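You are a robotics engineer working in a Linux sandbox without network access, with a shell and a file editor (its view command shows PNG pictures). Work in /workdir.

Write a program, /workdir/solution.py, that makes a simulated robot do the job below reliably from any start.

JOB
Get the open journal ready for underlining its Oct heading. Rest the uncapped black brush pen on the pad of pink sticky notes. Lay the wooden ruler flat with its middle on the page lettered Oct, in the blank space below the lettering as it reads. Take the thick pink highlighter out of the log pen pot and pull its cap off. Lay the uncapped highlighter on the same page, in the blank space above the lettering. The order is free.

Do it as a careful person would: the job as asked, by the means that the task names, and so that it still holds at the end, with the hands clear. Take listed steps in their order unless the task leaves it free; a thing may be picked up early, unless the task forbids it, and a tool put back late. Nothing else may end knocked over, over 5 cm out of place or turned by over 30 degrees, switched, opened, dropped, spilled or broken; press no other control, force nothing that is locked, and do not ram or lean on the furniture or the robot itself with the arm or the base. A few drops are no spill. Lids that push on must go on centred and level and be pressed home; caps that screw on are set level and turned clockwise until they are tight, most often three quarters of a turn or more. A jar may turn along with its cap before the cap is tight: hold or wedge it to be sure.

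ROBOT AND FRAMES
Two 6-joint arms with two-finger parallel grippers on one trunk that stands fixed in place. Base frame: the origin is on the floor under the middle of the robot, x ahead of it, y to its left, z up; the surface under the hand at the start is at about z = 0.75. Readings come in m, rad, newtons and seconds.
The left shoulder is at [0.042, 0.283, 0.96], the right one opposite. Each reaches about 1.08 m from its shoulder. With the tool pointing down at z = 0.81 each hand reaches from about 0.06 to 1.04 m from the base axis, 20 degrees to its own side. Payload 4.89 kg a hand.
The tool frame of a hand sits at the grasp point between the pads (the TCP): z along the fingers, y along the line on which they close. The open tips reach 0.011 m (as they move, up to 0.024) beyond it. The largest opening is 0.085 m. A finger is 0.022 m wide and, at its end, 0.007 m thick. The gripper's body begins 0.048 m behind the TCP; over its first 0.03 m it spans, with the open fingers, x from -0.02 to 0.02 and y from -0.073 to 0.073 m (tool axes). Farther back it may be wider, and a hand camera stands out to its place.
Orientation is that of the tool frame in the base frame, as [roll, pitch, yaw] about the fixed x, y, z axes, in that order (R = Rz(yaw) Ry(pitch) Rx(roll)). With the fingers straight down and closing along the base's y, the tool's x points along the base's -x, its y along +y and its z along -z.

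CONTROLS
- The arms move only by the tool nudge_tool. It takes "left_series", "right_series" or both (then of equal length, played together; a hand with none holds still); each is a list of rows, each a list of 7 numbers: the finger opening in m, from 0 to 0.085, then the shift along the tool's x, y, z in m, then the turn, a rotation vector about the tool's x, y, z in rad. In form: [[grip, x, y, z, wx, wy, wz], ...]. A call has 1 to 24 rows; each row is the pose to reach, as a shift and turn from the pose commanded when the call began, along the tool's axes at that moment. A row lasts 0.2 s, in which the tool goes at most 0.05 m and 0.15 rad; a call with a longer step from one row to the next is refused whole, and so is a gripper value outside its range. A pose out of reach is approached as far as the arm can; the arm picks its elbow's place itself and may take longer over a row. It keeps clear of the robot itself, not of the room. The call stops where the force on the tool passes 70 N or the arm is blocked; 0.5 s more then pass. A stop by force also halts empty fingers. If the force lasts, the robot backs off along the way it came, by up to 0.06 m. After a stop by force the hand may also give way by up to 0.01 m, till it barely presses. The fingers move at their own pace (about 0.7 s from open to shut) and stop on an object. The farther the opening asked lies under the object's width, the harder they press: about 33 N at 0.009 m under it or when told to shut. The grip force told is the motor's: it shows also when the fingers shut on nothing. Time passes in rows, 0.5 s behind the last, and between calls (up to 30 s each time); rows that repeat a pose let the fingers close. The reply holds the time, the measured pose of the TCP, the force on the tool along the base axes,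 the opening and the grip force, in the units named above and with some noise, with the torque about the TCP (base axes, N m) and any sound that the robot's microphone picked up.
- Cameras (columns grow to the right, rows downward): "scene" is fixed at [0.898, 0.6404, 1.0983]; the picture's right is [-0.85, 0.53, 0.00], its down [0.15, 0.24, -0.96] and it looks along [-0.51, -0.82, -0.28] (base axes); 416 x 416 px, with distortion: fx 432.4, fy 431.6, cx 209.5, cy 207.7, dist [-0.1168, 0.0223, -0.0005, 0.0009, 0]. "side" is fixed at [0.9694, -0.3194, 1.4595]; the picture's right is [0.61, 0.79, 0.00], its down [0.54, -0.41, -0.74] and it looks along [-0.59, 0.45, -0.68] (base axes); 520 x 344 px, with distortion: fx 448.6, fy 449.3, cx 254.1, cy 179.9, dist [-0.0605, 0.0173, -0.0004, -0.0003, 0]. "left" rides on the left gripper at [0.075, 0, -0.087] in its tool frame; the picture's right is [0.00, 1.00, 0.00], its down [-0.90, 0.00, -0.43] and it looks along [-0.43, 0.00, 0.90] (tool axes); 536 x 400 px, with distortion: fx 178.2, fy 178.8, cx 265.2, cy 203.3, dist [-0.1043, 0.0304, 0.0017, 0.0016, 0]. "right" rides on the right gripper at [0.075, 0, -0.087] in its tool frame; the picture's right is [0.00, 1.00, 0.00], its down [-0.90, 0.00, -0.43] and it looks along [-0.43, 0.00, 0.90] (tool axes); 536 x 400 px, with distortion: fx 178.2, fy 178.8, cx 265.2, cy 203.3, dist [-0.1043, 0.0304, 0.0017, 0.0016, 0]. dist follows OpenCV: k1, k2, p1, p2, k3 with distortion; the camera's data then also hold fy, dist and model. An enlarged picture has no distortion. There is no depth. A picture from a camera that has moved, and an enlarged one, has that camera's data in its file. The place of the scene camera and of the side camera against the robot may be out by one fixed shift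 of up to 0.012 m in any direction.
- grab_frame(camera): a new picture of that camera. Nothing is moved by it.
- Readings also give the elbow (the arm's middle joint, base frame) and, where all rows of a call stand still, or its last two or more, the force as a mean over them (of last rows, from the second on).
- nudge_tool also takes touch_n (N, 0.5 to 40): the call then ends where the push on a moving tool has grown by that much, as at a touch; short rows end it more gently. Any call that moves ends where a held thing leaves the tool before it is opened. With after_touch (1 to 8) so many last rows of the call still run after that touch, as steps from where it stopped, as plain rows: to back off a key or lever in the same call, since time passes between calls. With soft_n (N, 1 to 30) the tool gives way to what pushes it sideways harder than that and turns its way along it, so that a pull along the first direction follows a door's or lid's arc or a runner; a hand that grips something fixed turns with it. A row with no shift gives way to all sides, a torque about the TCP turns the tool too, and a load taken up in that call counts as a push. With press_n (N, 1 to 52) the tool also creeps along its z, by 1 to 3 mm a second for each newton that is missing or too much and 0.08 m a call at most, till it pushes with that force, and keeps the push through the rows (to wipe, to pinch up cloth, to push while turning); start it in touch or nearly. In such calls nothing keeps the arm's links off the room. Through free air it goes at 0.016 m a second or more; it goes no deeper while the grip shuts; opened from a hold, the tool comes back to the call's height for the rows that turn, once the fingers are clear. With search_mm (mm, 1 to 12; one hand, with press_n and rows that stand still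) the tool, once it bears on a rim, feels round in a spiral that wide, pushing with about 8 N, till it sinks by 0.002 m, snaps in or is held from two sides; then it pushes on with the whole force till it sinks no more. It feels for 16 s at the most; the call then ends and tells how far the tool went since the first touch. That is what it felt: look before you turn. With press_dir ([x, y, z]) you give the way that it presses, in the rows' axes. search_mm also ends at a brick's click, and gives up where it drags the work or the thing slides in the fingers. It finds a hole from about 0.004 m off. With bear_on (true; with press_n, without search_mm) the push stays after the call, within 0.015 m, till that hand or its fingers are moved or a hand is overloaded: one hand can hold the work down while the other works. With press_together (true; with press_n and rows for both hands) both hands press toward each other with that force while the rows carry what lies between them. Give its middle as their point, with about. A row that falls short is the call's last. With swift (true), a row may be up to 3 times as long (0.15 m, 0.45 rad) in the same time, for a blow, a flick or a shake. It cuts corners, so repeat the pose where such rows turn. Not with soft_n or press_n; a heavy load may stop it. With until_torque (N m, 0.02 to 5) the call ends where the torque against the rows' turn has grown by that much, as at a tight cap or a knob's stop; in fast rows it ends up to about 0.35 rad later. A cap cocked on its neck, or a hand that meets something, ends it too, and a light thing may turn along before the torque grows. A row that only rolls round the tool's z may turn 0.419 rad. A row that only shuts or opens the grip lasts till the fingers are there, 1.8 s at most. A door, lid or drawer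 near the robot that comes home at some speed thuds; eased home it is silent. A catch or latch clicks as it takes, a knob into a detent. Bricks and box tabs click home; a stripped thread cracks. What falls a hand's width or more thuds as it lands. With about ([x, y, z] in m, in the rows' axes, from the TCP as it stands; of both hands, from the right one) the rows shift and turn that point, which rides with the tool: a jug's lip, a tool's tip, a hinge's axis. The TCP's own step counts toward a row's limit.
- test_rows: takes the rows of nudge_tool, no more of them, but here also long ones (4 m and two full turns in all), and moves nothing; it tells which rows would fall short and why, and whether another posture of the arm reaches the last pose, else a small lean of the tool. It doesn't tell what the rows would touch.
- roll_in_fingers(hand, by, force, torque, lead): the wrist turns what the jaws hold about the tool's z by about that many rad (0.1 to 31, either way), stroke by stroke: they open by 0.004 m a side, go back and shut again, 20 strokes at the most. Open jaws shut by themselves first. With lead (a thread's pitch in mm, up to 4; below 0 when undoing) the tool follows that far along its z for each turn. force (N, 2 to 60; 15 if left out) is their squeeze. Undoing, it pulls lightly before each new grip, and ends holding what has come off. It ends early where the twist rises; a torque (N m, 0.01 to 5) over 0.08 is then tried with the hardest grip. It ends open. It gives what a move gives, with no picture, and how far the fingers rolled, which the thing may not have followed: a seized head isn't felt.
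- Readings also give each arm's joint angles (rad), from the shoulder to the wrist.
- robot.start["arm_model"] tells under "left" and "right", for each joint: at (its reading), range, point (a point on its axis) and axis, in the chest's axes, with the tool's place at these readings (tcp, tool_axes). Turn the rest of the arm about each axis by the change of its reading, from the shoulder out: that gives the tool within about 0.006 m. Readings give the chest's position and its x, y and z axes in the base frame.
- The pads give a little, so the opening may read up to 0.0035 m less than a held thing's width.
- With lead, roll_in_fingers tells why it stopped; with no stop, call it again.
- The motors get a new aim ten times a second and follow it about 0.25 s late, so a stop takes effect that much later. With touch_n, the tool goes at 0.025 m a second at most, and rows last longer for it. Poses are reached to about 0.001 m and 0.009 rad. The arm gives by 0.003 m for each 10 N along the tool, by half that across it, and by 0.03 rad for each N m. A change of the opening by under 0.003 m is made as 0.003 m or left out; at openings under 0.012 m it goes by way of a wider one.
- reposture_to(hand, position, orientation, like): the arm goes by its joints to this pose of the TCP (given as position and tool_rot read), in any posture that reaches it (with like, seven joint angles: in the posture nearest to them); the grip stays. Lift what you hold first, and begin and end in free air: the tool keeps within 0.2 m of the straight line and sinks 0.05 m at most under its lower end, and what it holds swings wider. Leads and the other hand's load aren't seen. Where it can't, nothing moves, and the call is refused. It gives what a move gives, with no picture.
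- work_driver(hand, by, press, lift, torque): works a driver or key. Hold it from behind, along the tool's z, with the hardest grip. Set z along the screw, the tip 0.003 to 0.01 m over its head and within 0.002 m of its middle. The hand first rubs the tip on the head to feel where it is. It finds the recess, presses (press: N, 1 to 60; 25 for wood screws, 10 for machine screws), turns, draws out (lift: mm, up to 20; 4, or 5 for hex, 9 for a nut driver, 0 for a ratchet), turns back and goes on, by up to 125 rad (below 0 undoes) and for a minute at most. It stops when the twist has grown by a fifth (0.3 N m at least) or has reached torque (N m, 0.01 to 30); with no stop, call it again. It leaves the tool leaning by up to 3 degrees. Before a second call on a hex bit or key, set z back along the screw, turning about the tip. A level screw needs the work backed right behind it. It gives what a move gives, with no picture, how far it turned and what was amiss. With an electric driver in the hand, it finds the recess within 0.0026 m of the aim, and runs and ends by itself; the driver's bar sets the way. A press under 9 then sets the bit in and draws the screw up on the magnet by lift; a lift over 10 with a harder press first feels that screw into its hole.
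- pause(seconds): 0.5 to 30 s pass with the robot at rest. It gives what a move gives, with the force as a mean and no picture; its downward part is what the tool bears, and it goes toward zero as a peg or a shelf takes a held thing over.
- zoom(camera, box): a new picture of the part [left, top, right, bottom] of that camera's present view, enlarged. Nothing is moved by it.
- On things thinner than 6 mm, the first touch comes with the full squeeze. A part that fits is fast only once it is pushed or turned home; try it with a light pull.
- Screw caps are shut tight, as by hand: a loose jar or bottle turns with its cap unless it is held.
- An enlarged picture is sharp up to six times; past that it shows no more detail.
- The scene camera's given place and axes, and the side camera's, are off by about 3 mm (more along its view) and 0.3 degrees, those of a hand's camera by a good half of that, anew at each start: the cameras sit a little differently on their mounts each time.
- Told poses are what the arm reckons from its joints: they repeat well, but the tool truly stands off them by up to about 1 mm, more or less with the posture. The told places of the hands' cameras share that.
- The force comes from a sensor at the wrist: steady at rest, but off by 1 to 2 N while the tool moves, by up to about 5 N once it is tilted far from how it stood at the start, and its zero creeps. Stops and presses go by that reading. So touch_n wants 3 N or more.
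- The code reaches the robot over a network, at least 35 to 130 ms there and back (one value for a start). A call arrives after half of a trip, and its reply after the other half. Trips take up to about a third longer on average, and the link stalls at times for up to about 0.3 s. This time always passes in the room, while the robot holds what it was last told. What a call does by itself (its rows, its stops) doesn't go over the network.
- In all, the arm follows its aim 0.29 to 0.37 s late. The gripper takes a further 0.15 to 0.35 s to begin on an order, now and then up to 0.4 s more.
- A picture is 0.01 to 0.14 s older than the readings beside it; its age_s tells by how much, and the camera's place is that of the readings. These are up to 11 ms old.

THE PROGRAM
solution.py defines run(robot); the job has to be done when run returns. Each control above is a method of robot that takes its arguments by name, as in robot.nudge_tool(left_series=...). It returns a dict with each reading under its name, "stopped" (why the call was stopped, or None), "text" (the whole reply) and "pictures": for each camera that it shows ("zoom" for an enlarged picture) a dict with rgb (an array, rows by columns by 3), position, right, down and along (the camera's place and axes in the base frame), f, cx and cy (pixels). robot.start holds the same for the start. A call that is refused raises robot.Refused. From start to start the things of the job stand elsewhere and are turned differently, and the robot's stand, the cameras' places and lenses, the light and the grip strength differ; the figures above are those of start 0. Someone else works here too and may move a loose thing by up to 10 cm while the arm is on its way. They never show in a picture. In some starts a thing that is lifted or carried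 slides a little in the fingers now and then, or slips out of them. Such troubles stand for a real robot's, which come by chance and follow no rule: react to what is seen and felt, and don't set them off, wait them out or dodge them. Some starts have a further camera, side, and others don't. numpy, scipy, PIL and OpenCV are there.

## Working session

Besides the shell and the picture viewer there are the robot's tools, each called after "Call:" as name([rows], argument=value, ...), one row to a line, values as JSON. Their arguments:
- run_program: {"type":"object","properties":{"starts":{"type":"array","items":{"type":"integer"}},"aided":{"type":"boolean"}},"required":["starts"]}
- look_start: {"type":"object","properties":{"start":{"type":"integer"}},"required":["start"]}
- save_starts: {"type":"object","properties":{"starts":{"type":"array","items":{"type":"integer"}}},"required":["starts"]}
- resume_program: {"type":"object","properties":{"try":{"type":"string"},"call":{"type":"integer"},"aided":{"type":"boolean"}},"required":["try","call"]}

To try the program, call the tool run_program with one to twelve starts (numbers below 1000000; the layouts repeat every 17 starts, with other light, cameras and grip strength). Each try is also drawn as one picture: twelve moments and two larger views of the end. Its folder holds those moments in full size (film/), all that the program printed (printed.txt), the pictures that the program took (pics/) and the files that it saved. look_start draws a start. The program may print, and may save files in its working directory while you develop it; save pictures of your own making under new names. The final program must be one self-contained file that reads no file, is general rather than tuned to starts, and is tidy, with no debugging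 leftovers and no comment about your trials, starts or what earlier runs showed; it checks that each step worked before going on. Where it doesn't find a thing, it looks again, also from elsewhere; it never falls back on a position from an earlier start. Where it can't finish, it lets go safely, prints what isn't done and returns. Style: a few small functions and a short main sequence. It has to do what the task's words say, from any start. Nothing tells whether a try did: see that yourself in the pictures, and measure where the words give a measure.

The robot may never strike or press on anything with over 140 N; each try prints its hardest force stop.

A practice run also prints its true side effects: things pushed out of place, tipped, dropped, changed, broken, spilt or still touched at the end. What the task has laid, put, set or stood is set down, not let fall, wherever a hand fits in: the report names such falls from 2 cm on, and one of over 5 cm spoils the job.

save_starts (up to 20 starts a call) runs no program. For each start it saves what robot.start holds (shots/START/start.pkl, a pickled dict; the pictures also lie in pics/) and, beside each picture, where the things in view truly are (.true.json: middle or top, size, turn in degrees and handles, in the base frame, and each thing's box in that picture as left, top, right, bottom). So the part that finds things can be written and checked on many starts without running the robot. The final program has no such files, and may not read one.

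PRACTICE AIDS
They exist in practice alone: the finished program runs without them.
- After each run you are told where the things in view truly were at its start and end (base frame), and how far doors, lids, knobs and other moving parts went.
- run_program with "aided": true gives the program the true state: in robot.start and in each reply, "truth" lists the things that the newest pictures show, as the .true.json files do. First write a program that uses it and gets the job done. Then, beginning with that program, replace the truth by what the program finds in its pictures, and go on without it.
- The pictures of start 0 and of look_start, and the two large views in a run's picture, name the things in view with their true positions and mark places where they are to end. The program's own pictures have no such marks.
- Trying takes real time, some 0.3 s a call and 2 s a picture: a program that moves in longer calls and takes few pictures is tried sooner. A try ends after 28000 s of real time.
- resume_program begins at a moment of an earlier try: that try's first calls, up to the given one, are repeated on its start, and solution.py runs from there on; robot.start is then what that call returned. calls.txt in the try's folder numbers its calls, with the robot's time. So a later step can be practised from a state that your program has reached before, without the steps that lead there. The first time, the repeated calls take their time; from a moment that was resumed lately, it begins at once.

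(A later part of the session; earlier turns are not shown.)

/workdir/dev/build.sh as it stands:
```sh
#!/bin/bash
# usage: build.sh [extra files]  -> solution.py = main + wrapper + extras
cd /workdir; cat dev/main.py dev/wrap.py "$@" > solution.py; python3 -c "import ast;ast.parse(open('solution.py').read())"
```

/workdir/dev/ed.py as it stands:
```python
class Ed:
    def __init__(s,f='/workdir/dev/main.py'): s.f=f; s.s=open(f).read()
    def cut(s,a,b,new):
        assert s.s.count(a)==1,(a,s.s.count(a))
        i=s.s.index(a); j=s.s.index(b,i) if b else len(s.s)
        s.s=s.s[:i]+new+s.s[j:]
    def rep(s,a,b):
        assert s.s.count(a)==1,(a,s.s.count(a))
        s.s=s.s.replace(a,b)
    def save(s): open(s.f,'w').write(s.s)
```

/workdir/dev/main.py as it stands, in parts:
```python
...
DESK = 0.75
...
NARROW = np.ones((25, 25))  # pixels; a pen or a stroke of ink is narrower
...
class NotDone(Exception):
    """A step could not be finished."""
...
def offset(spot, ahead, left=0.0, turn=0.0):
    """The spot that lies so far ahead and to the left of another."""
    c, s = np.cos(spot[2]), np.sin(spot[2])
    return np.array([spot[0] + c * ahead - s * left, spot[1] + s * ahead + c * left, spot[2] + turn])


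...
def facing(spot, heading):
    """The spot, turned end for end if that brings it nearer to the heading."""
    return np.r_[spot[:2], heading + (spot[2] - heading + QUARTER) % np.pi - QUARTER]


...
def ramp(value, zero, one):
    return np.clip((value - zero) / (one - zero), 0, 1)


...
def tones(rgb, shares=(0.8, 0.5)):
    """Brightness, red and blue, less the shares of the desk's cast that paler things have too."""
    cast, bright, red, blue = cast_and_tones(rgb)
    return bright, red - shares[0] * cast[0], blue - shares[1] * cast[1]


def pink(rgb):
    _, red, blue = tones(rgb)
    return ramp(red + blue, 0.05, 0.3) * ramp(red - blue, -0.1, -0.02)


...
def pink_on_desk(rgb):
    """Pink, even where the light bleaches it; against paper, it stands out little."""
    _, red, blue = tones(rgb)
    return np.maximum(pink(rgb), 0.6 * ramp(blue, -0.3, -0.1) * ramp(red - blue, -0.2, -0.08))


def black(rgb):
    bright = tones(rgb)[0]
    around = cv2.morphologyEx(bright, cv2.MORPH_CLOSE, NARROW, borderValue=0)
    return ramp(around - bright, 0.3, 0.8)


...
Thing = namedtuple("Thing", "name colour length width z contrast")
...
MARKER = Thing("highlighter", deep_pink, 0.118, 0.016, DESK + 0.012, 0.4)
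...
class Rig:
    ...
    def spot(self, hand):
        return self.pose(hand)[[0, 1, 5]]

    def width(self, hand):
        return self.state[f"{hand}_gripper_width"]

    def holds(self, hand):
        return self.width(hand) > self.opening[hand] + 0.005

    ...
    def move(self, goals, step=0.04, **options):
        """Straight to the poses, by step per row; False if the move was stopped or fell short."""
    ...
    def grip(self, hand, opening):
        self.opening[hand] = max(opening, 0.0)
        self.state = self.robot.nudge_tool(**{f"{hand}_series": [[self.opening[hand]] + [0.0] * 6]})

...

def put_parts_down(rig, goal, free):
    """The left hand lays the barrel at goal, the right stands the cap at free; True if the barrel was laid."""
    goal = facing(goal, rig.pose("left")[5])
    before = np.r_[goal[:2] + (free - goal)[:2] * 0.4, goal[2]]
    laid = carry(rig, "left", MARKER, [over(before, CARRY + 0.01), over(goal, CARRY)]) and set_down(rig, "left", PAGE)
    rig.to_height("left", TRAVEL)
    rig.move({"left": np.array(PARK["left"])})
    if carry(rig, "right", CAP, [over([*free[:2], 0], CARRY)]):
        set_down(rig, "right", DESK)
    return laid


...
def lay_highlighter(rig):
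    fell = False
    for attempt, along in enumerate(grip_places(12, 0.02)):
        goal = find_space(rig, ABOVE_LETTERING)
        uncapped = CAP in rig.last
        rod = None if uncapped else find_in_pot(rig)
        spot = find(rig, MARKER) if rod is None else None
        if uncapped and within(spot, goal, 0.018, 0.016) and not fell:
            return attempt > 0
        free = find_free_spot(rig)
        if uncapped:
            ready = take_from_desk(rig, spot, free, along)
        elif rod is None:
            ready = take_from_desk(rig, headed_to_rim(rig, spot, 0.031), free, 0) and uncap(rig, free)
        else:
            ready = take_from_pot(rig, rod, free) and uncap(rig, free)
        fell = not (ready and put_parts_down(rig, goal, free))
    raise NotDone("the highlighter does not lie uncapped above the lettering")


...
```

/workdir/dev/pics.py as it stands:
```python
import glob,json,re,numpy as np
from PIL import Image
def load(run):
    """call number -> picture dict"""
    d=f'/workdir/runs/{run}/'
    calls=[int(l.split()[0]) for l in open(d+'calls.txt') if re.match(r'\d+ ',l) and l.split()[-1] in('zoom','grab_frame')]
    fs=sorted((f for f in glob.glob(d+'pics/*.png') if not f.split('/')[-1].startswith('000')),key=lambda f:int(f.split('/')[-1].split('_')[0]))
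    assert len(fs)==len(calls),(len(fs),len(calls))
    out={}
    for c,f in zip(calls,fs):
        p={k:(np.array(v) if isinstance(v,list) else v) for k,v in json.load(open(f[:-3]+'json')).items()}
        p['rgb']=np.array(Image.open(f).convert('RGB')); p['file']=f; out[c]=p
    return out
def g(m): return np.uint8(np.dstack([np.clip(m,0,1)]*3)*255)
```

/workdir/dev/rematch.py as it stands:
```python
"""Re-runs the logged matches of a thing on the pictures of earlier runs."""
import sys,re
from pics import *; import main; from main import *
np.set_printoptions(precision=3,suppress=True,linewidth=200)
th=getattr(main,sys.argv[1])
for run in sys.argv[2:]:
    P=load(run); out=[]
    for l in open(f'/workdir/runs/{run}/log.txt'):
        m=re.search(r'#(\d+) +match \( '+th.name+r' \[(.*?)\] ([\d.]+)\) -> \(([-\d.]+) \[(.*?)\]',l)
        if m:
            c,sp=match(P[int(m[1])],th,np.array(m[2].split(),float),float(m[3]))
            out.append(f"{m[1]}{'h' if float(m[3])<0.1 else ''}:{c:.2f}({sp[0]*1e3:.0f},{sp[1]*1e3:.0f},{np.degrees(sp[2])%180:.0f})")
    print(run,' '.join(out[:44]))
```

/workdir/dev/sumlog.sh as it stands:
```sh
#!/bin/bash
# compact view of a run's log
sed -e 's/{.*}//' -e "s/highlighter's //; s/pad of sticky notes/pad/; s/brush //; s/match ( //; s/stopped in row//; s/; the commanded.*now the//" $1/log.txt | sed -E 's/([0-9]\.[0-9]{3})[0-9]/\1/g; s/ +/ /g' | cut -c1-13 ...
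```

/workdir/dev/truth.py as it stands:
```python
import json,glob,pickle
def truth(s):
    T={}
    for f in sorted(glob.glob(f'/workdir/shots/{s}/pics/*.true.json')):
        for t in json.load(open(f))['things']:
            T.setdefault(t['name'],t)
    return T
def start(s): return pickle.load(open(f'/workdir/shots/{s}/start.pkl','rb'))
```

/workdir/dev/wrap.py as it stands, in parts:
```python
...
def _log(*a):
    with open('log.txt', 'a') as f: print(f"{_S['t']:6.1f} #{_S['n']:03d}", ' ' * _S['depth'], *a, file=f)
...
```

```bash
cd /workdir/dev; R="014_start1 014_start2 015_start0 016_start1 016_start9 017_start4 017_start7 017_start12"; for t in CAP CAP_TOP; do python3 rematch.py $t $R | cut -c1-260; done > o1.txt
cat > e1.py <<'EOF'
from ed import Ed
e=Ed()
e.cut('def pink_on_desk(rgb):','def black(rgb):','''def pale_pink(rgb):
    """Pink, or narrow and bleached by the light."""
    bright, red, blue = tones(rgb)
    bleached = cv2.morphologyEx(ramp(blue, -0.3, -0.1) * ramp(red - blue, -0.2, -0.08), cv2.MORPH_TOPHAT, NARROW)
    return np.maximum(pink(rgb), 0.65 * bleached * ramp(bright, 5.0, 5.3))


''')
e.s=e.s.replace('pink_on_desk','pale_pink')
e.rep('Thing("highlighter", deep_pink, 0.118, 0.016, DESK + 0.012, 0.4)','Thing("highlighter", pale_pink, 0.118, 0.016, DESK + 0.012, 0.5)')
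e.rep('barrel = MARKER._replace(length=0.124)','barrel = MARKER._replace(colour=pink, length=0.124)')
e.rep('contrast > 0.5 * MARKER.contrast','contrast > 0.4 * MARKER.contrast')
e.save()
EOF
python3 e1.py; for t in CAP CAP_TOP; do python3 rematch.py $t $R | cut -c1-260; done > o2.txt; paste -d'\n' o1.txt o2.txt | sed -E 's/\([-0-9,]+\)//g'; python3 rematch.py MARKER 017_start7 016_start9 017_start4 | cut -c1-500
```

```text
014_start1 210h:0.00 212:0.93 214:0.97 236h:0.55 251h:0.54 266h:0.55 281h:0.55
014_start1 210h:0.00 212:0.93 214:0.97 236h:0.55 251h:0.54 266h:0.55 281h:0.55
014_start2 100h:0.83 116h:0.81
014_start2 100h:0.85 116h:0.83
014_start1 208h:0.52 210h:0.00 234h:0.98 236h:0.97 249h:0.97 251h:0.97 264h:0.97 266h:0.97 279h:0.97 281h:0.95
014_start1 208h:0.55 210h:0.00 234h:0.98 236h:0.97 249h:0.97 251h:0.97 264h:0.97 266h:0.97 279h:0.97 281h:0.95
014_start2 098h:0.65 100h:0.76 114h:0.68 116h:0.74
014_start2 098h:0.67 100h:0.77 114h:0.70 116h:0.72
017_start7 098:0.73(461,129,96) 100:0.69(461,129,96) 102:0.20(671,135,177) 104:0.40(663,421,108) 106:0.38(662,421,109) 114:0.72(461,129,97) 116:0.73(461,130,96) 124:0.39(662,421,108) 126:0.38(663,421,109) 128:0.70(461,130,97) 136:0.39(663,421,108) 138:0.39(662,421,108) 154:0.74(461,129,96) 156:0.70(461,129,96) 158:0.37(662,421,109) 160:0.38(662,422,109) 168:0.73(461,129,96) 170:0.71(461,129,96) 178:0.40(663,421,108) 180:0.39(663,421,108) 182:0.39(663,421,108) 184:0.38(610,406,86) 206:0.74(461,12
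016_start9 102:0.85(728,84,90) 118:0.85(728,84,90)
017_start4 137:0.82(676,67,91) 153:0.84(676,68,91)Traceback (most recent call last):
  File "/workdir/dev/rematch.py", line 7, in <module>
    P=load(run); out=[]
  File "/workdir/dev/pics.py", line 8, in load
    assert len(fs)==len(calls),(len(fs),len(calls))
           ^^^^^^^^^^^^^^^^^^^
AssertionError: (20, 57)
Traceback (most recent call last):
  File "/workdir/dev/rematch.py", line 7, in <module>
    P=load(run); out=[]
  File "/workdir/dev/pics.py", line 8, in load
    assert len(fs)==len(calls),(len(fs),len(calls))
           ^^^^^^^^^^^^^^^^^^^
AssertionError: (20, 57)
Traceback (most recent call last):
  File "/workdir/dev/rematch.py", line 7, in <module>
    P=load(run); out=[]
  File "/workdir/dev/pics.py", line 8, in load
    assert len(fs)==len(calls),(len(fs),len(calls))
           ^^^^^^^^^^^^^^^^^^^
AssertionError: (20, 57)
Traceback (most recent call last):
  File "/workdir/dev/rematch.py", line 7, in <module>
    P=load(run); out=[]
  File "/workdir/dev/pics.py", line 8, in load
    assert len(fs)==len(calls),(len(fs),len(calls))
           ^^^^^^^^^^^^^^^^^^^
AssertionError: (20, 57)
```

```bash
cd /workdir/dev; cat > mkdrop.py <<'EOF'
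"""usage: mkdrop.py start:thing/moveindex/fraction[,...] ... -> x_drop.py (practice only: opens the fingers in a carry)"""
import sys
from truth import start
plan={}
for a in sys.argv[1:]:
    s,r=a.split(':')
    plan[round(float(start(int(s))['pictures']['left']['f']+start(int(s))['pictures']['scene']['f']),2)]=[(t.split('/')[0],int(t.split('/')[1]),float(t.split('/')[2])) for t in r.split(',')]
open('x_drop.py','w').write('''
_PLAN = %r
_cnt = {}
def carry(rig, hand, thing, poses):
    P = rig.robot.start['pictures']
    plan = _PLAN.get(round(float(P['left']['f'] + P['scene']['f']), 2), [])
    for pose in poses:
        if not rig.holds(hand):
            break
        _cnt[thing] = _cnt.get(thing, 0) + 1
        for name, n, frac in plan:
            if globals()[name] is thing and n == _cnt[thing]:
                rig.move({hand: rig.pose(hand) + frac * (pose - rig.pose(hand))}, 0.02)
                o = rig.opening[hand]
                rig.grip(hand, rig.width(hand) + 0.008); rig.grip(hand, o)
                rig.last[thing] = rig.spot(hand)
                _log('INJECTED DROP', name, rig.pose(hand))
                return False
        arrived = rig.move({hand: pose}, 0.02)
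        rig.last[thing] = rig.spot(hand)
        if rig.holds(hand) and not arrived:
            raise NotDone(f"the {thing.name} could not be carried to its place")
    _log('carry', hand, thing.name, rig.holds(hand))
    return rig.holds(hand)
''' % plan)
EOF
python3 mkdrop.py 14:MARKER/2/0.25 15:MARKER/2/0.9,PEN/2/0.5 16:MARKER/1/0.5,CAP/1/0.5 3:MARKER/5/0.3,PEN/1/0.9; ./build.sh dev/x_drop.py
```

```text
(no output)
```

Call:
run_program(starts=[7,14,15,16,3], aided=true)

```text
start 7: the program ran to its end; ended at 255 s after 147 calls; force stops 0; side effects: none; picture: runs/018_start7/film.png
truly, at the start (base frame, m): purple-ink brush pen middle [0.628, 0.042, 0.761], turned -1.0 degrees; sticky notes middle [0.384, -0.28, 0.755], turned 175.0 degrees; ruler middle [0.402, 0.128, 0.751], turned -113.0 degrees; october page foot space top [0.592, 0.13, 0.757], turned -90.0 degrees; pink highlighter middle [0.73, 0.027, 0.818], turned 77.0 degrees; october page heading space top [0.728, 0.13, 0.757], turned -90.0 degrees; striped planet sticker middle [0.571, 0.229, 0.766], turned -90.0 degrees; tracker page fold middle [0.656, 0.241, 0.766], turned to -0.6 degrees (shut 0.0, open 60.0); tracker page fold middle [0.656, 0.217, 0.764], turned to 0.0 degrees (shut 0.0, open 60.0); tracker page fold middle [0.656, 0.281, 0.763], turned to 0.8 degrees (shut 0.0, open 60.0); tracker page middle [0.656, 0.205, 0.761], turned to -0.3 degrees (shut 0.0, open 124.0); pink highlighter cap middle [0.725, 0.035, 0.866], turned 77.0 degrees; earth sticker middle [0.675, 0.296, 0.762], turned -90.0 degrees; thermal printer design dial middle [0.679, -0.352, 0.807], turned to -0.0 degrees (shut -45.0, open 45.0); journal cover middle [0.655, 0.273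, 0.753], turned to -0.0 degrees (shut 179.0, open 0.0); tracker page fold middle [0.656, 0.322, 0.759], turned to 0.9 degrees (shut 0.0, open 60.0)
truly, at the end (base frame, m): purple-ink brush pen middle [0.388, -0.277, 0.765], turned 0.0 degrees; sticky notes middle [0.384, -0.28, 0.755], turned 175.0 degrees; ruler middle [0.594, 0.104, 0.759], turned -90.0 degrees; october page foot space top [0.592, 0.13, 0.757], turned -90.0 degrees; pink highlighter middle [0.729, 0.131, 0.765], turned -180.0 degrees; october page heading space top [0.728, 0.13, 0.757], turned -90.0 degrees; gold tassel middle [0.553, 0.395, 0.751], turned -70.0 degrees; sticker pack end flap middle [0.585, 0.416, 0.759], turned to -0.0 degrees (shut 0.0, open 178.0); sticker sheet fold middle [0.591, 0.415, 0.758], turned to 0.9 degrees (shut 0.0, open 70.0); washi tape roll middle [0.585, 0.518, 0.757], turned -20.0 degrees; cupcake sticker middle [0.608, 0.448, 0.759], turned -94.0 degrees; cheesecake sticker middle [0.607, 0.418, 0.759], turned -94.0 degrees; thermal printer power switch middle [0.675, -0.399, 0.805], slid to 0.0 (shut 0.0, open 0.01); macaron sticker middle [0.612, 0.379, 0.759], turned -91.0 degrees; sticker sheet fold middle [0.622, 0.413, 0.758], turned to 1.7 degrees (shut 0.0, open 70.0); sticker book cover middle [0.62, 0.395, 0.757], turned to -0.0 degrees (shut 0.0, open 175.0)
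truly, parts that move: tracker page fold turns from 0 (shut) to 60 (open) degrees: -0.6 at the start, -0.6 to -0.6 on the way, -0.6 at the end; tracker page fold turns from 0 (shut) to 60 (open) degrees: 0 at the start, 0 to 0 on the way, 0 at the end; tracker page fold turns from 0 (shut) to 60 (open) degrees: 0.8 at the start, 0.8 to 0.8 on the way, 0.8 at the end; tracker page turns from 0 (shut) to 124 (open) degrees: -0.3 at the start, -30.1 to -0.3 on the way, -21.1 at the end; thermal printer design dial turns from -45 (shut) to 45 (open) degrees: -0 at the start, -0 to -0 on the way, -0 at the end; journal cover turns from 179 (shut) to 0 (open) degrees: -0 at the start, -0 to -0 on the way, -0 at the end; tracker page fold turns from 0 (shut) to 60 (open) degrees: 0.9 at the start, 0.9 to 0.9 on the way, 0.9 at the end; october page turns from 0 (shut) to 178 (open) degrees: -0 at the start, -0 to -0 on the way, -0 at the end
Done.

start 14: the program ran to its end; ended at 471 s after 276 calls; force stops 0; side effects: none; picture: runs/018_start14/film.png
truly, at the start (base frame, m): purple-ink brush pen middle [0.628, -0.058, 0.761], turned -1.0 degrees; sticky notes middle [0.357, -0.365, 0.755], turned -118.0 degrees; ruler middle [0.327, 0.064, 0.751], turned -99.0 degrees; october page foot space top [0.592, 0.03, 0.757], turned -90.0 degrees; pink highlighter middle [0.73, -0.072, 0.818], turned 77.0 degrees; october page heading space top [0.728, 0.03, 0.757], turned -90.0 degrees; pencil middle [0.61, -0.3, 0.754], turned -12.0 degrees; thermal printer design dial middle [0.679, -0.452, 0.807], turned to -0.0 degrees (shut -45.0, open 45.0); purple pen cap middle [0.601, -0.212, 0.755], turned 32.0 degrees; striped planet sticker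 middle [0.571, 0.129, 0.766], turned -90.0 degrees; coral sunburst sticker middle [0.569, 0.155, 0.766], turned -90.0 degrees; tracker page fold middle [0.656, 0.141, 0.766], turned to -0.6 degrees (shut 0.0, open 60.0); tracker page fold middle [0.656, 0.117, 0.764], turned to 0.0 degrees (shut 0.0, open 60.0); tracker page fold middle [0.656, 0.181, 0.763], turned to 0.8 degrees (shut 0.0, open 60.0); tracker page middle [0.656, 0.105, 0.761], turned to -0.3 degrees (shut 0.0, open 124.0); pink highlighter cap middle [0.725, -0.065, 0.866], turned 77.0 degrees
truly, at the end (base frame, m): purple-ink brush pen middle [0.357, -0.36, 0.765], turned 0.0 degrees; sticky notes middle [0.357, -0.365, 0.755], turned -118.0 degrees; ruler middle [0.593, 0.002, 0.759], turned -90.0 degrees; october page foot space top [0.593, 0.03, 0.757], turned -90.0 degrees; pink highlighter middle [0.73, 0.03, 0.765], turned 0.0 degrees; october page heading space top [0.729, 0.03, 0.757], turned -90.0 degrees; washi tape roll middle [0.585, 0.418, 0.757], turned -20.0 degrees; thermal printer design dial middle [0.679, -0.452, 0.807], turned to -0.0 degrees (shut -45.0, open 45.0); sticker pack end flap middle [0.585, 0.316, 0.759], turned to -0.0 degrees (shut 0.0, open 178.0); cupcake sticker middle [0.608, 0.348, 0.759], turned -94.0 degrees; sticker sheet fold middle [0.591, 0.315, 0.758], turned to 0.9 degrees (shut 0.0, open 70.0); gold tassel middle [0.553, 0.295, 0.751], turned -70.0 degrees; cheesecake sticker middle [0.607, 0.318, 0.759], turned -94.0 degrees; goals card middle [0.57, 0.615, 0.75], turned -85.0 degrees; pencil middle [0.61, -0.3, 0.754], turned -12.0 degrees; sticker sheet fold middle [0.622, 0.313, 0.758], turned to 1.7 degrees (shut 0.0, open 70.0)
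truly, parts that move: thermal printer design dial turns from -45 (shut) to 45 (open) degrees: -0 at the start, -0 to -0 on the way, -0 at the end; tracker page fold turns from 0 (shut) to 60 (open) degrees: -0.6 at the start, -0.6 to -0.6 on the way, -0.6 at the end; tracker page fold turns from 0 (shut) to 60 (open) degrees: 0 at the start, 0 to 0 on the way, 0 at the end; tracker page fold turns from 0 (shut) to 60 (open) degrees: 0.8 at the start, 0.8 to 0.8 on the way, 0.8 at the end; tracker page turns from 0 (shut) to 124 (open) degrees: -0.3 at the start, -34.5 to -0.3 on the way, -25.5 at the end; sticker pack end flap turns from 0 (shut) to 178 (open) degrees: -0 at the start, -0 to -0 on the way, -0 at the end; sticker sheet fold turns from 0 (shut) to 70 (open) degrees: 0.9 at the start, 0.9 to 0.9 on the way, 0.9 at the end; desk lamp head turns from 0 (shut) to 60 (open) degrees: 0 at the start, 0 to 0 on the way, 0 at the end
Done.

start 15: the program ran to its end; ended at 286 s after 167 calls; force stops 0; side effects: none; picture: runs/018_start15/film.png
truly, at the start (base frame, m): purple-ink brush pen middle [0.628, 0.092, 0.761], turned -1.0 degrees; sticky notes middle [0.319, -0.251, 0.755], turned 171.0 degrees; ruler middle [0.379, 0.212, 0.751], turned -139.0 degrees; october page foot space top [0.592, 0.18, 0.757], turned -90.0 degrees; pink highlighter middle [0.73, 0.077, 0.818], turned 77.0 degrees; october page heading space top [0.728, 0.18, 0.757], turned -90.0 degrees; thermal printer design dial middle [0.679, -0.302, 0.807], turned to -0.0 degrees (shut -45.0, open 45.0); pencil middle [0.61, -0.15, 0.754], turned -12.0 degrees; purple pen cap middle [0.601, -0.062, 0.755], turned 32.0 degrees; coral sunburst sticker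 middle [0.569, 0.305, 0.766], turned -90.0 degrees; striped planet sticker middle [0.571, 0.279, 0.766], turned -90.0 degrees; thermal printer lid middle [0.749, -0.33, 0.805], turned to -0.0 degrees (shut 0.0, open 105.0); thermal printer middle [0.692, -0.33, 0.778], turned -90.0 degrees; tracker page fold middle [0.656, 0.291, 0.766], turned to -0.6 degrees (shut 0.0, open 60.0); tracker page fold middle [0.656, 0.267, 0.764], turned to 0.0 degrees (shut 0.0, open 60.0); tracker page fold middle [0.656, 0.331, 0.763], turned to 0.8 degrees (shut 0.0, open 60.0)
truly, at the end (base frame, m): purple-ink brush pen middle [0.322, -0.248, 0.765], turned 0.0 degrees; sticky notes middle [0.319, -0.251, 0.755], turned 171.0 degrees; ruler middle [0.592, 0.155, 0.759], turned -90.0 degrees; october page foot space top [0.592, 0.18, 0.757], turned -90.0 degrees; pink highlighter middle [0.73, 0.184, 0.765], turned -179.0 degrees; october page heading space top [0.728, 0.18, 0.757], turned -90.0 degrees; gold tassel middle [0.553, 0.445, 0.751], turned -70.0 degrees; sticker pack end flap middle [0.585, 0.466, 0.759], turned to -0.0 degrees (shut 0.0, open 178.0); cherry sticker middle [0.586, 0.456, 0.758], turned -94.0 degrees; sticker sheet fold middle [0.591, 0.465, 0.758], turned to 0.9 degrees (shut 0.0, open 70.0); cheesecake sticker middle [0.607, 0.468, 0.759], turned -94.0 degrees; macaron sticker middle [0.612, 0.429, 0.759], turned -91.0 degrees; cupcake sticker middle [0.608, 0.498, 0.759], turned -94.0 degrees; sticker sheet fold middle [0.622, 0.463, 0.758], turned to 1.7 degrees (shut 0.0, open 70.0); sticker book cover middle [0.62, 0.445, 0.757], turned to -0.0 degrees (shut 0.0, open 175.0); washi tape roll middle [0.585, 0.568, 0.757], turned -20.0 degrees
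truly, parts that move: thermal printer design dial turns from -45 (shut) to 45 (open) degrees: -0 at the start, -0 to -0 on the way, -0 at the end; thermal printer lid turns from 0 (shut) to 105 (open) degrees: -0 at the start, -0 to -0 on the way, -0 at the end; tracker page fold turns from 0 (shut) to 60 (open) degrees: -0.6 at the start, -0.6 to -0.6 on the way, -0.6 at the end; tracker page fold turns from 0 (shut) to 60 (open) degrees: 0 at the start, 0 to 0 on the way, 0 at the end; tracker page fold turns from 0 (shut) to 60 (open) degrees: 0.8 at the start, 0.8 to 0.8 on the way, 0.8 at the end; tracker page turns from 0 (shut) to 124 (open) degrees: -0.3 at the start, -24.3 to -0.3 on the way, -23.1 at the end; october page turns from 0 (shut) to 178 (open) degrees: -0 at the start, -0 to -0 on the way, -0 at the end; print key slides from 0 (shut) to 2 (open) mm: -0 at the start, -0 to -0 on the way, -0 at the end
Done.

start 16: the program ran to its end; ended at 313 s after 180 calls; force stops 0; side effects: none; picture: runs/018_start16/film.png
truly, at the start (base frame, m): purple-ink brush pen middle [0.628, -0.058, 0.761], turned -1.0 degrees; sticky notes middle [0.378, -0.26, 0.755], turned 100.0 degrees; ruler middle [0.36, -0.041, 0.751], turned 34.0 degrees; october page foot space top [0.592, 0.03, 0.757], turned -90.0 degrees; pink highlighter middle [0.73, -0.073, 0.818], turned 77.0 degrees; october page heading space top [0.728, 0.03, 0.757], turned -90.0 degrees; thermal printer design dial middle [0.679, -0.452, 0.807], turned to -0.0 degrees (shut -45.0, open 45.0); print key middle [0.677, -0.48, 0.802], slid to -0.0 (shut 0.0, open 0.002); thermal printer lid middle [0.749, -0.48, 0.805], turned to -0.0 degrees (shut 0.0,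 open 105.0); thermal printer middle [0.692, -0.48, 0.778], turned -90.0 degrees; pencil middle [0.61, -0.3, 0.754], turned -12.0 degrees; purple pen cap middle [0.601, -0.212, 0.755], turned 32.0 degrees; coral sunburst sticker middle [0.569, 0.155, 0.766], turned -90.0 degrees; striped planet sticker middle [0.571, 0.129, 0.766], turned -90.0 degrees; tracker page fold middle [0.656, 0.181, 0.763], turned to 0.8 degrees (shut 0.0, open 60.0); tracker page fold middle [0.656, 0.141, 0.766], turned to -0.6 degrees (shut 0.0, open 60.0)
truly, at the end (base frame, m): purple-ink brush pen middle [0.379, -0.256, 0.765], turned -1.0 degrees; sticky notes middle [0.378, -0.26, 0.755], turned 100.0 degrees; ruler middle [0.592, 0.005, 0.759], turned 90.0 degrees; october page foot space top [0.592, 0.03, 0.757], turned -90.0 degrees; pink highlighter middle [0.728, 0.034, 0.765], turned -179.0 degrees; october page heading space top [0.728, 0.03, 0.757], turned -90.0 degrees; washi tape roll middle [0.585, 0.418, 0.757], turned -20.0 degrees; thermal printer design dial middle [0.679, -0.452, 0.807], turned to -0.0 degrees (shut -45.0, open 45.0); sticker pack end flap middle [0.585, 0.316, 0.759], turned to -0.0 degrees (shut 0.0, open 178.0); cupcake sticker middle [0.608, 0.348, 0.759], turned -94.0 degrees; sticker sheet fold middle [0.591, 0.315, 0.758], turned to 0.9 degrees (shut 0.0, open 70.0); gold tassel middle [0.553, 0.295, 0.751], turned -70.0 degrees; cheesecake sticker middle [0.607, 0.318, 0.759], turned -94.0 degrees; star sticker sheet middle [0.65, 0.49, 0.75], turned -97.0 degrees; sticker sheet fold middle [0.622, 0.313, 0.758], turned to 1.7 degrees (shut 0.0, open 70.0); pencil middle [0.61, -0.3, 0.754], turned -12.0 degrees
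truly, parts that move: thermal printer design dial turns from -45 (shut) to 45 (open) degrees: -0 at the start, -0 to -0 on the way, -0 at the end; print key slides from 0 (shut) to 2 (open) mm: -0 at the start, -0 to -0 on the way, -0 at the end; thermal printer lid turns from 0 (shut) to 105 (open) degrees: -0 at the start, -0 to -0 on the way, -0 at the end; tracker page fold turns from 0 (shut) to 60 (open) degrees: 0.8 at the start, 0.8 to 0.8 on the way, 0.8 at the end; tracker page fold turns from 0 (shut) to 60 (open) degrees: -0.6 at the start, -0.6 to -0.6 on the way, -0.6 at the end; sticker pack end flap turns from 0 (shut) to 178 (open) degrees: -0 at the start, -0 to -0 on the way, -0 at the end; sticker sheet fold turns from 0 (shut) to 70 (open) degrees: 0.9 at the start, 0.9 to 0.9 on the way, 0.9 at the end; desk lamp head turns from 0 (shut) to 60 (open) degrees: 0 at the start, 0 to 0 on the way, 0 at the end
Done.

start 3: the program ran to its end; ended at 326 s after 184 calls; force stops 0; side effects: none; picture: runs/018_start3/film.png
truly, at the start (base frame, m): purple-ink brush pen middle [0.628, -0.008, 0.761], turned -1.0 degrees; sticky notes middle [0.331, -0.365, 0.755], turned -14.0 degrees; ruler middle [0.367, 0.351, 0.751], turned 119.0 degrees; october page foot space top [0.592, 0.08, 0.757], turned -90.0 degrees; pink highlighter middle [0.73, -0.022, 0.818], turned 77.0 degrees; october page heading space top [0.728, 0.08, 0.757], turned -90.0 degrees; striped planet sticker middle [0.571, 0.179, 0.766], turned -90.0 degrees; tracker page fold middle [0.656, 0.231, 0.763], turned to 0.8 degrees (shut 0.0, open 60.0); tracker page fold middle [0.656, 0.191, 0.766], turned to -0.6 degrees (shut 0.0, open 60.0); tracker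 page fold middle [0.656, 0.272, 0.759], turned to 0.9 degrees (shut 0.0, open 60.0); earth sticker middle [0.675, 0.246, 0.762], turned -90.0 degrees; purple pen cap middle [0.601, -0.162, 0.755], turned 32.0 degrees; tracker page fold middle [0.656, 0.167, 0.764], turned to 0.0 degrees (shut 0.0, open 60.0); macaron sticker middle [0.612, 0.329, 0.759], turned -91.0 degrees; pencil middle [0.61, -0.25, 0.754], turned -12.0 degrees; journal cover middle [0.655, 0.223, 0.753], turned to -0.0 degrees (shut 179.0, open 0.0)
truly, at the end (base frame, m): purple-ink brush pen middle [0.33, -0.363, 0.765], turned -1.0 degrees; sticky notes middle [0.331, -0.365, 0.755], turned -14.0 degrees; ruler middle [0.589, 0.056, 0.759], turned 90.0 degrees; october page foot space top [0.592, 0.08, 0.757], turned -90.0 degrees; pink highlighter middle [0.726, 0.08, 0.765], turned 180.0 degrees; october page heading space top [0.728, 0.08, 0.757], turned -90.0 degrees; washi tape roll middle [0.585, 0.468, 0.757], turned -20.0 degrees; sticker pack end flap middle [0.585, 0.366, 0.759], turned to -0.0 degrees (shut 0.0, open 178.0); gold tassel middle [0.553, 0.345, 0.751], turned -70.0 degrees; sticker sheet fold middle [0.591, 0.365, 0.758], turned to 0.9 degrees (shut 0.0, open 70.0); cupcake sticker middle [0.608, 0.398, 0.759], turned -94.0 degrees; thermal printer design dial middle [0.679, -0.402, 0.807], turned to -0.0 degrees (shut -45.0, open 45.0); cheesecake sticker middle [0.607, 0.368, 0.759], turned -94.0 degrees; orange star sticker middle [0.611, 0.528, 0.75], turned -97.0 degrees; sticker sheet fold middle [0.622, 0.363, 0.758], turned to 1.7 degrees (shut 0.0, open 70.0); macaron sticker middle [0.612, 0.329, 0.759], turned -91.0 degrees
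truly, parts that move: tracker page fold turns from 0 (shut) to 60 (open) degrees: 0.8 at the start, 0.8 to 0.9 on the way, 0.9 at the end; tracker page fold turns from 0 (shut) to 60 (open) degrees: -0.6 at the start, -0.6 to -0.6 on the way, -0.6 at the end; tracker page fold turns from 0 (shut) to 60 (open) degrees: 0.9 at the start, 0.9 to 0.9 on the way, 0.9 at the end; tracker page fold turns from 0 (shut) to 60 (open) degrees: 0 at the start, 0 to 0 on the way, 0 at the end; journal cover turns from 179 (shut) to 0 (open) degrees: -0 at the start, -0 to -0 on the way, -0 at the end; tracker page turns from 0 (shut) to 124 (open) degrees: -0.3 at the start, -27.9 to -0.3 on the way, -25.1 at the end; thermal printer design dial turns from -45 (shut) to 45 (open) degrees: -0 at the start, -0 to -0 on the way, -0 at the end; sticker pack end flap turns from 0 (shut) to 178 (open) degrees: -0 at the start, -0 to -0 on the way, -0 at the end
Done.
```

```bash
cd /workdir/dev; cat > ev.sh <<'EOF'
#!/bin/bash
# notable events of runs
for r in "$@"; do echo "== $r"; /workdir/dev/sumlog.sh /workdir/runs/$r | grep -E "INJECT|STOP|RAISED|Trace|thud|TEXT|(pick|set_down|draw_from_pot|pull_apart|uncap|cap_stands).*False|headed|tip_cap|take_cap" | cut -c1-120; done
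EOF
chmod +x ev.sh; ./ev.sh 018_start14 018_start15 018_start16 018_start3 017_start4 017_start6 017_start12
```

```text
== 018_start14
 87.6 #050 STOP 2 (left hand): the held thing left the tool [0.327, 0.062, 0.803] [0.420, -0.449, 1.069]
 120.0 #067 STOP 14 (left hand): the held thing left the tool [0.582, 0.004, 0.806] [0.419, -0.449, 1.069]
 191.4 #113 INJECTED DROP MARKER [ 0.637 -0.001 0.954 -0.151 -0.082 -0.804]
 242.3 #140 STOP 10 (left hand): the held thing left the tool [0.517, 0.110, 0.816] [0.396, 0.038, 0.920]
 252.1 #143 STOP 14 (right hand): the held thing left the tool; the commanded pose is now th [0.420, 0.449, 1.070] [0.40
 408.4 #232 cap_stands () -> False 
 412.2 #238 cap_stands () -> False 
 414.6 #241 headed_to_rim ( [ 0.401 0.161 -1.054] 0.014) -> [ 0.401 0.161 -1.054] 
 444.1 #254 tip_cap_upright ( [ 0.401 0.161 -1.054]) -> None 
== 018_start15
 43.3 #025 INJECTED DROP PEN [ 0.475 -0.081 0.805 -0. -0.001 1.565]
 171.0 #096 INJECTED DROP MARKER [ 0.486 0.037 0.941 -0.019 -0.017 -0.106]
== 018_start16
 74.9 #043 pick ( right ruler [ 0.358 -0.041 0.582] 0.000) -> False 
 149.8 #087 INJECTED DROP MARKER [ 0.718 -0.052 0.917 -0.278 -0.103 -1.216]
 149.8 #087 draw_from_pot ( [ 0.723 -0.063 0.879 -0.281 -0.104]) -> False 
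 225.5 #123 STOP 7 (right hand): the held thing left the tool [0.419, 0.449, 1.069] [0.380, 0.093, 0.863]
 229.0 #125 INJECTED DROP CAP [0.380 0.093 0.863 0.397 0.003 0.003]
 240.3 #134 cap_stands () -> False 
 245.8 #142 cap_stands () -> False 
 248.3 #145 headed_to_rim ( [ 0.381 0.001 -1.525] 0.014) -> [ 0.381 0.001 -1.525] 
 279.1 #158 tip_cap_upright ( [ 0.381 0.001 -1.525]) -> None 
== 018_start3
 39.8 #024 INJECTED DROP PEN [ 0.628 -0.008 0.802 0.002 0.003 1.560]
 124.1 #069 STOP 10 (left hand): the held thing left the tool [0.472, 0.208, 0.806] [0.419, -0.449, 1.070]
 227.1 #125 INJECTED DROP MARKER [ 0.636 0.097 0.812 -0. 0.005 -1.570]
== 017_start4
 128.0 #067 pick ( left ruler [ 0.538 -0.037 -1.566] 0.000) -> False 
== 017_start6
 93.9 #051 STOP 9 (left hand): the held thing left the tool [0.589, 0.056, 0.806] [0.420, -0.450, 1.07]
== 017_start12
```

```bash
cd /workdir/dev; ./sumlog.sh ../runs/018_start14 | grep -v "0.290 0.250" | awk '/INJECTED/{f=1} f' | head -72 | cut -c1-115
```

```text
 191.4 #113 INJECTED DROP MARKER [ 0.637 -0.001 0.954 -0.151 -0.082 -0.804]
 194.7 #115 journal [0.657 0.1 1.578] 0.120) -> (0.743 [ 0.657 0.101 -1.567 ]) 
 194.7 #115 find_space ( (0.073 -0.070)) -> [ 0.730 0.031 -1.567 ] 
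 194.7 #115 raised_pink (( ) (0.550 0) 0.420) -> ([ 0.726 -0.073 0.847]) 
 198.2 #118 raised_pink (( ) [ 0.726 -0.073 0.847] 0.150) -> ([ 0.637 -0.012 0.844 ]) 
 198.2 #118 match_upright (( ) [ 0.637 -0.012 0.844 ]) -> (0.548 [ 0.637 -0.007 0.883 -0.182 0.019]) 
 200.3 #121 raised_pink (( ) [ 0.637 -0.012 0.844 ] 0.150) -> ([ 0.635 -0.011 0.852]) 
 200.3 #121 match_upright (( ) [ 0.635 -0.011 0.852]) -> (0.453 [ 0.636 -0.008 0.882 -0.092 0.028]) 
 203.5 #123 find_free_spot () -> [ 0.405 0.138 -1.570] 
 212.6 #128 grip right 0.016 36.8 [0.636, -0.008, 0.882] [-0.4, -0.1, 0.0]
 214.1 #129 carry right highlighter True
 214.1 #129 draw_from_pot ( [ 0.636 -0.008 0.882 -0.092 0.028]) -> True 
 220.1 #131 carry right highlighter True
 229.6 #134 carry right highlighter True
 229.6 #135 highlighter (0 0) 0.025 ) -> (0.747 [-0.014 0.004 -0.124 ]) 
 235.2 #138 grip left 0.015 36.6 [0.411, 0.160, 0.817] [1.7, -1.7, -0.4]
 235.2 #138 take_barrel ( [ 0.405 0.147 0.829 -0.785 0. -1.570]) -> None 
 239.9 #139 HEARD pop
 239.9 #139 pull_apart () -> True 
 239.9 #139 uncap ( [ 0.405 0.138 -1.570]) -> True 
 242.3 #140 STOP 10 (left hand): the held thing left the tool [0.517, 0.110, 0.816] [0.396, 0.038, 0.920]
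 242.3 #140 carry left highlighter False
 252.1 #143 STOP 14 (right hand): the held thing left the tool; the commanded pose is now th [0.420, 0.449, 1.070] 
 252.1 #143 carry right cap False
 258.6 #146 journal [ 0.657 0.101 -1.567 ] 0.120) -> (0.752 [0.657 0.100 1.569]) 
 258.6 #146 find_space ( (0.073 -0.070)) -> [ 0.730 0.030 -1.571] 
 260.7 #148 highlighter [ 0.517 0.110 -1.628] 0.120) -> (0.801 [ 0.543 0.170 -1.561]) 
 262.0 #150 highlighter [ 0.543 0.170 -1.561] 0.120) -> (0.801 [ 0.543 0.171 -1.558]) 
 263.9 #152 find_free_spot () -> [ 0.447 0.051 -1.570] 
 274.3 #156 highlighter [ 0.543 0.171 -1.558] 0.030) -> (0.569 [ 0.541 0.172 -1.538]) 
 282.7 #162 grip left 0.015 32.7 [0.542, 0.151, 0.782] [-0.3, 0.4, -0.1]
 282.7 #162 pick ( left highlighter [ 0.543 0.171 -1.558] 0.020) -> True 
 286.4 #164 carry left highlighter True
 290.9 #166 carry left highlighter True
 297.7 #170 set_down ( left 0.757) -> True 
 302.9 #172 carry right cap False
 306.0 #174 journal [0.657 0.100 1.569] 0.120) -> (0.770 [ 0.657 0.100 -1.569]) 
 306.0 #174 find_space ( (0.073 -0.070)) -> [ 0.730 0.031 -1.569] 
 308.1 #176 highlighter [ 0.73 0.029 -1.575] 0.120) -> (0.854 [ 0.732 0.050 -1.585]) 
 310.5 #178 find_free_spot () -> [ 0.447 0.051 -1.570] 
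 319.9 #182 highlighter [0.732 0.050 1.555] 0.030) -> (0.837 [ 0.734 0.061 -1.589]) 
 328.2 #188 grip left 0.015 32.4 [0.733, 0.030, 0.781] [0.1, 0.0, 0.4]
 328.2 #188 pick ( left highlighter [0.732 0.050 1.555] -0.020) -> True 
 333.6 #190 carry left highlighter True
 338.0 #192 carry left highlighter True
 345.9 #196 set_down ( left 0.757) -> True 
 351.1 #198 carry right cap False
 354.2 #200 journal [ 0.657 0.100 -1.569] 0.120) -> (0.767 [0.657 0.100 1.574]) 
 354.2 #200 find_space ( (0.073 -0.070)) -> [ 0.730 0.031 -1.566] 
 356.3 #202 highlighter [0.729 0.031 1.573] 0.120) -> (0.846 [ 0.730 0.051 -1.574]) 
 358.8 #204 find_free_spot () -> [ 0.447 0.048 -1.570] 
 368.2 #208 highlighter [0.730 0.051 1.567 ] 0.030) -> (0.794 [ 0.730 0.058 -1.578]) 
 376.8 #214 grip left 0.015 33.9 [0.731, 0.051, 0.781] [-0.3, 0.6, 0.5]
 376.8 #214 pick ( left highlighter [0.730 0.051 1.567 ] 0.000) -> True 
 382.2 #216 carry left highlighter True
 386.6 #218 carry left highlighter True
 394.4 #222 set_down ( left 0.757) -> True 
 399.6 #224 carry right cap False
 402.9 #226 journal [0.657 0.100 1.574] 0.120) -> (0.768 [0.657 0.100 1.569]) 
 402.9 #226 find_space ( (0.073 -0.070)) -> [ 0.730 0.030 -1.571] 
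 404.8 #228 highlighter [0.730 0.031 1.574] 0.120) -> (0.845 [ 0.731 0.031 -1.573]) 
 404.8 #228 lay_highlighter () -> True 
 407.4 #230 top of the cap [0.404 0.138 0.002] 0.040) -> (0.824 [ 0.398 0.164 -1.022]) 
 408.4 #232 top of the cap [ 0.398 0.164 -1.022] 0.040) -> (0.808 [ 0.398 0.167 -1.010]) 
 408.4 #232 cap [ 0.398 0.167 -1.010] 0.020) -> (0.875 [ 0.400 0.161 -1.116 ]) 
 408.4 #232 cap_stands () -> False 
 409.8 #234 cap [0.404 0.138 0.002] 0.120) -> (0.851 [ 0.401 0.161 -1.054]) 
 411.2 #236 top of the cap [ 0.401 0.161 -1.054] 0.040) -> (0.803 [ 0.398 0.166 -1.000]) 
 412.2 #238 top of the cap [ 0.398 0.166 -1.000] 0.040) -> (0.802 [ 0.398 0.167 -1.012]) 
 412.2 #238 cap [ 0.398 0.167 -1.012] 0.020) -> (0.863 [ 0.401 0.161 -1.035]) 
 412.2 #238 cap_stands () -> False 
 414.6 #241 headed_to_rim ( [ 0.401 0.161 -1.054] 0.014) -> [ 0.401 0.161 -1.054] 
```

```bash
cd /workdir/dev; cat > e1.py <<'EOF'
from ed import Ed
e=Ed()
e.rep('''def put_parts_down(rig, goal, free):''','''def put_parts_down(rig, goal, free, along):''')
e.rep('''    goal = facing(goal, rig.pose("left")[5])
''','''    goal = offset(facing(goal, rig.pose("left")[5]), along)
''')
e.rep('put_parts_down(rig, goal, free))','put_parts_down(rig, goal, free, along if uncapped else 0))')
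e.save()
e=Ed('mkdrop.py')
e.rep("float(t.split('/')[2]))","float(t.split('/')[2]),[float(v) for v in t.split('/')[3:]])")
e.rep("for name, n, frac in plan","for name, n, frac, lean in plan")
e.rep("                o = rig.opening[hand]","                if lean: rig.move({hand: np.r_[rig.pose(hand)[:2], lean]}, 0.02)\n                o = rig.opening[hand]")
e.save()
EOF
python3 e1.py; python3 mkdrop.py 17:MARKER/3/0.95 18:MARKER/2/1.0/0.87/-0.6/0/0 19:MARKER/2/0.3/0.89/0.2/0.6/0 20:MARKER/2/0.7/0.87/-0.2/-0.5/0; ./build.sh dev/x_drop.py
```

```text
(no output)
```

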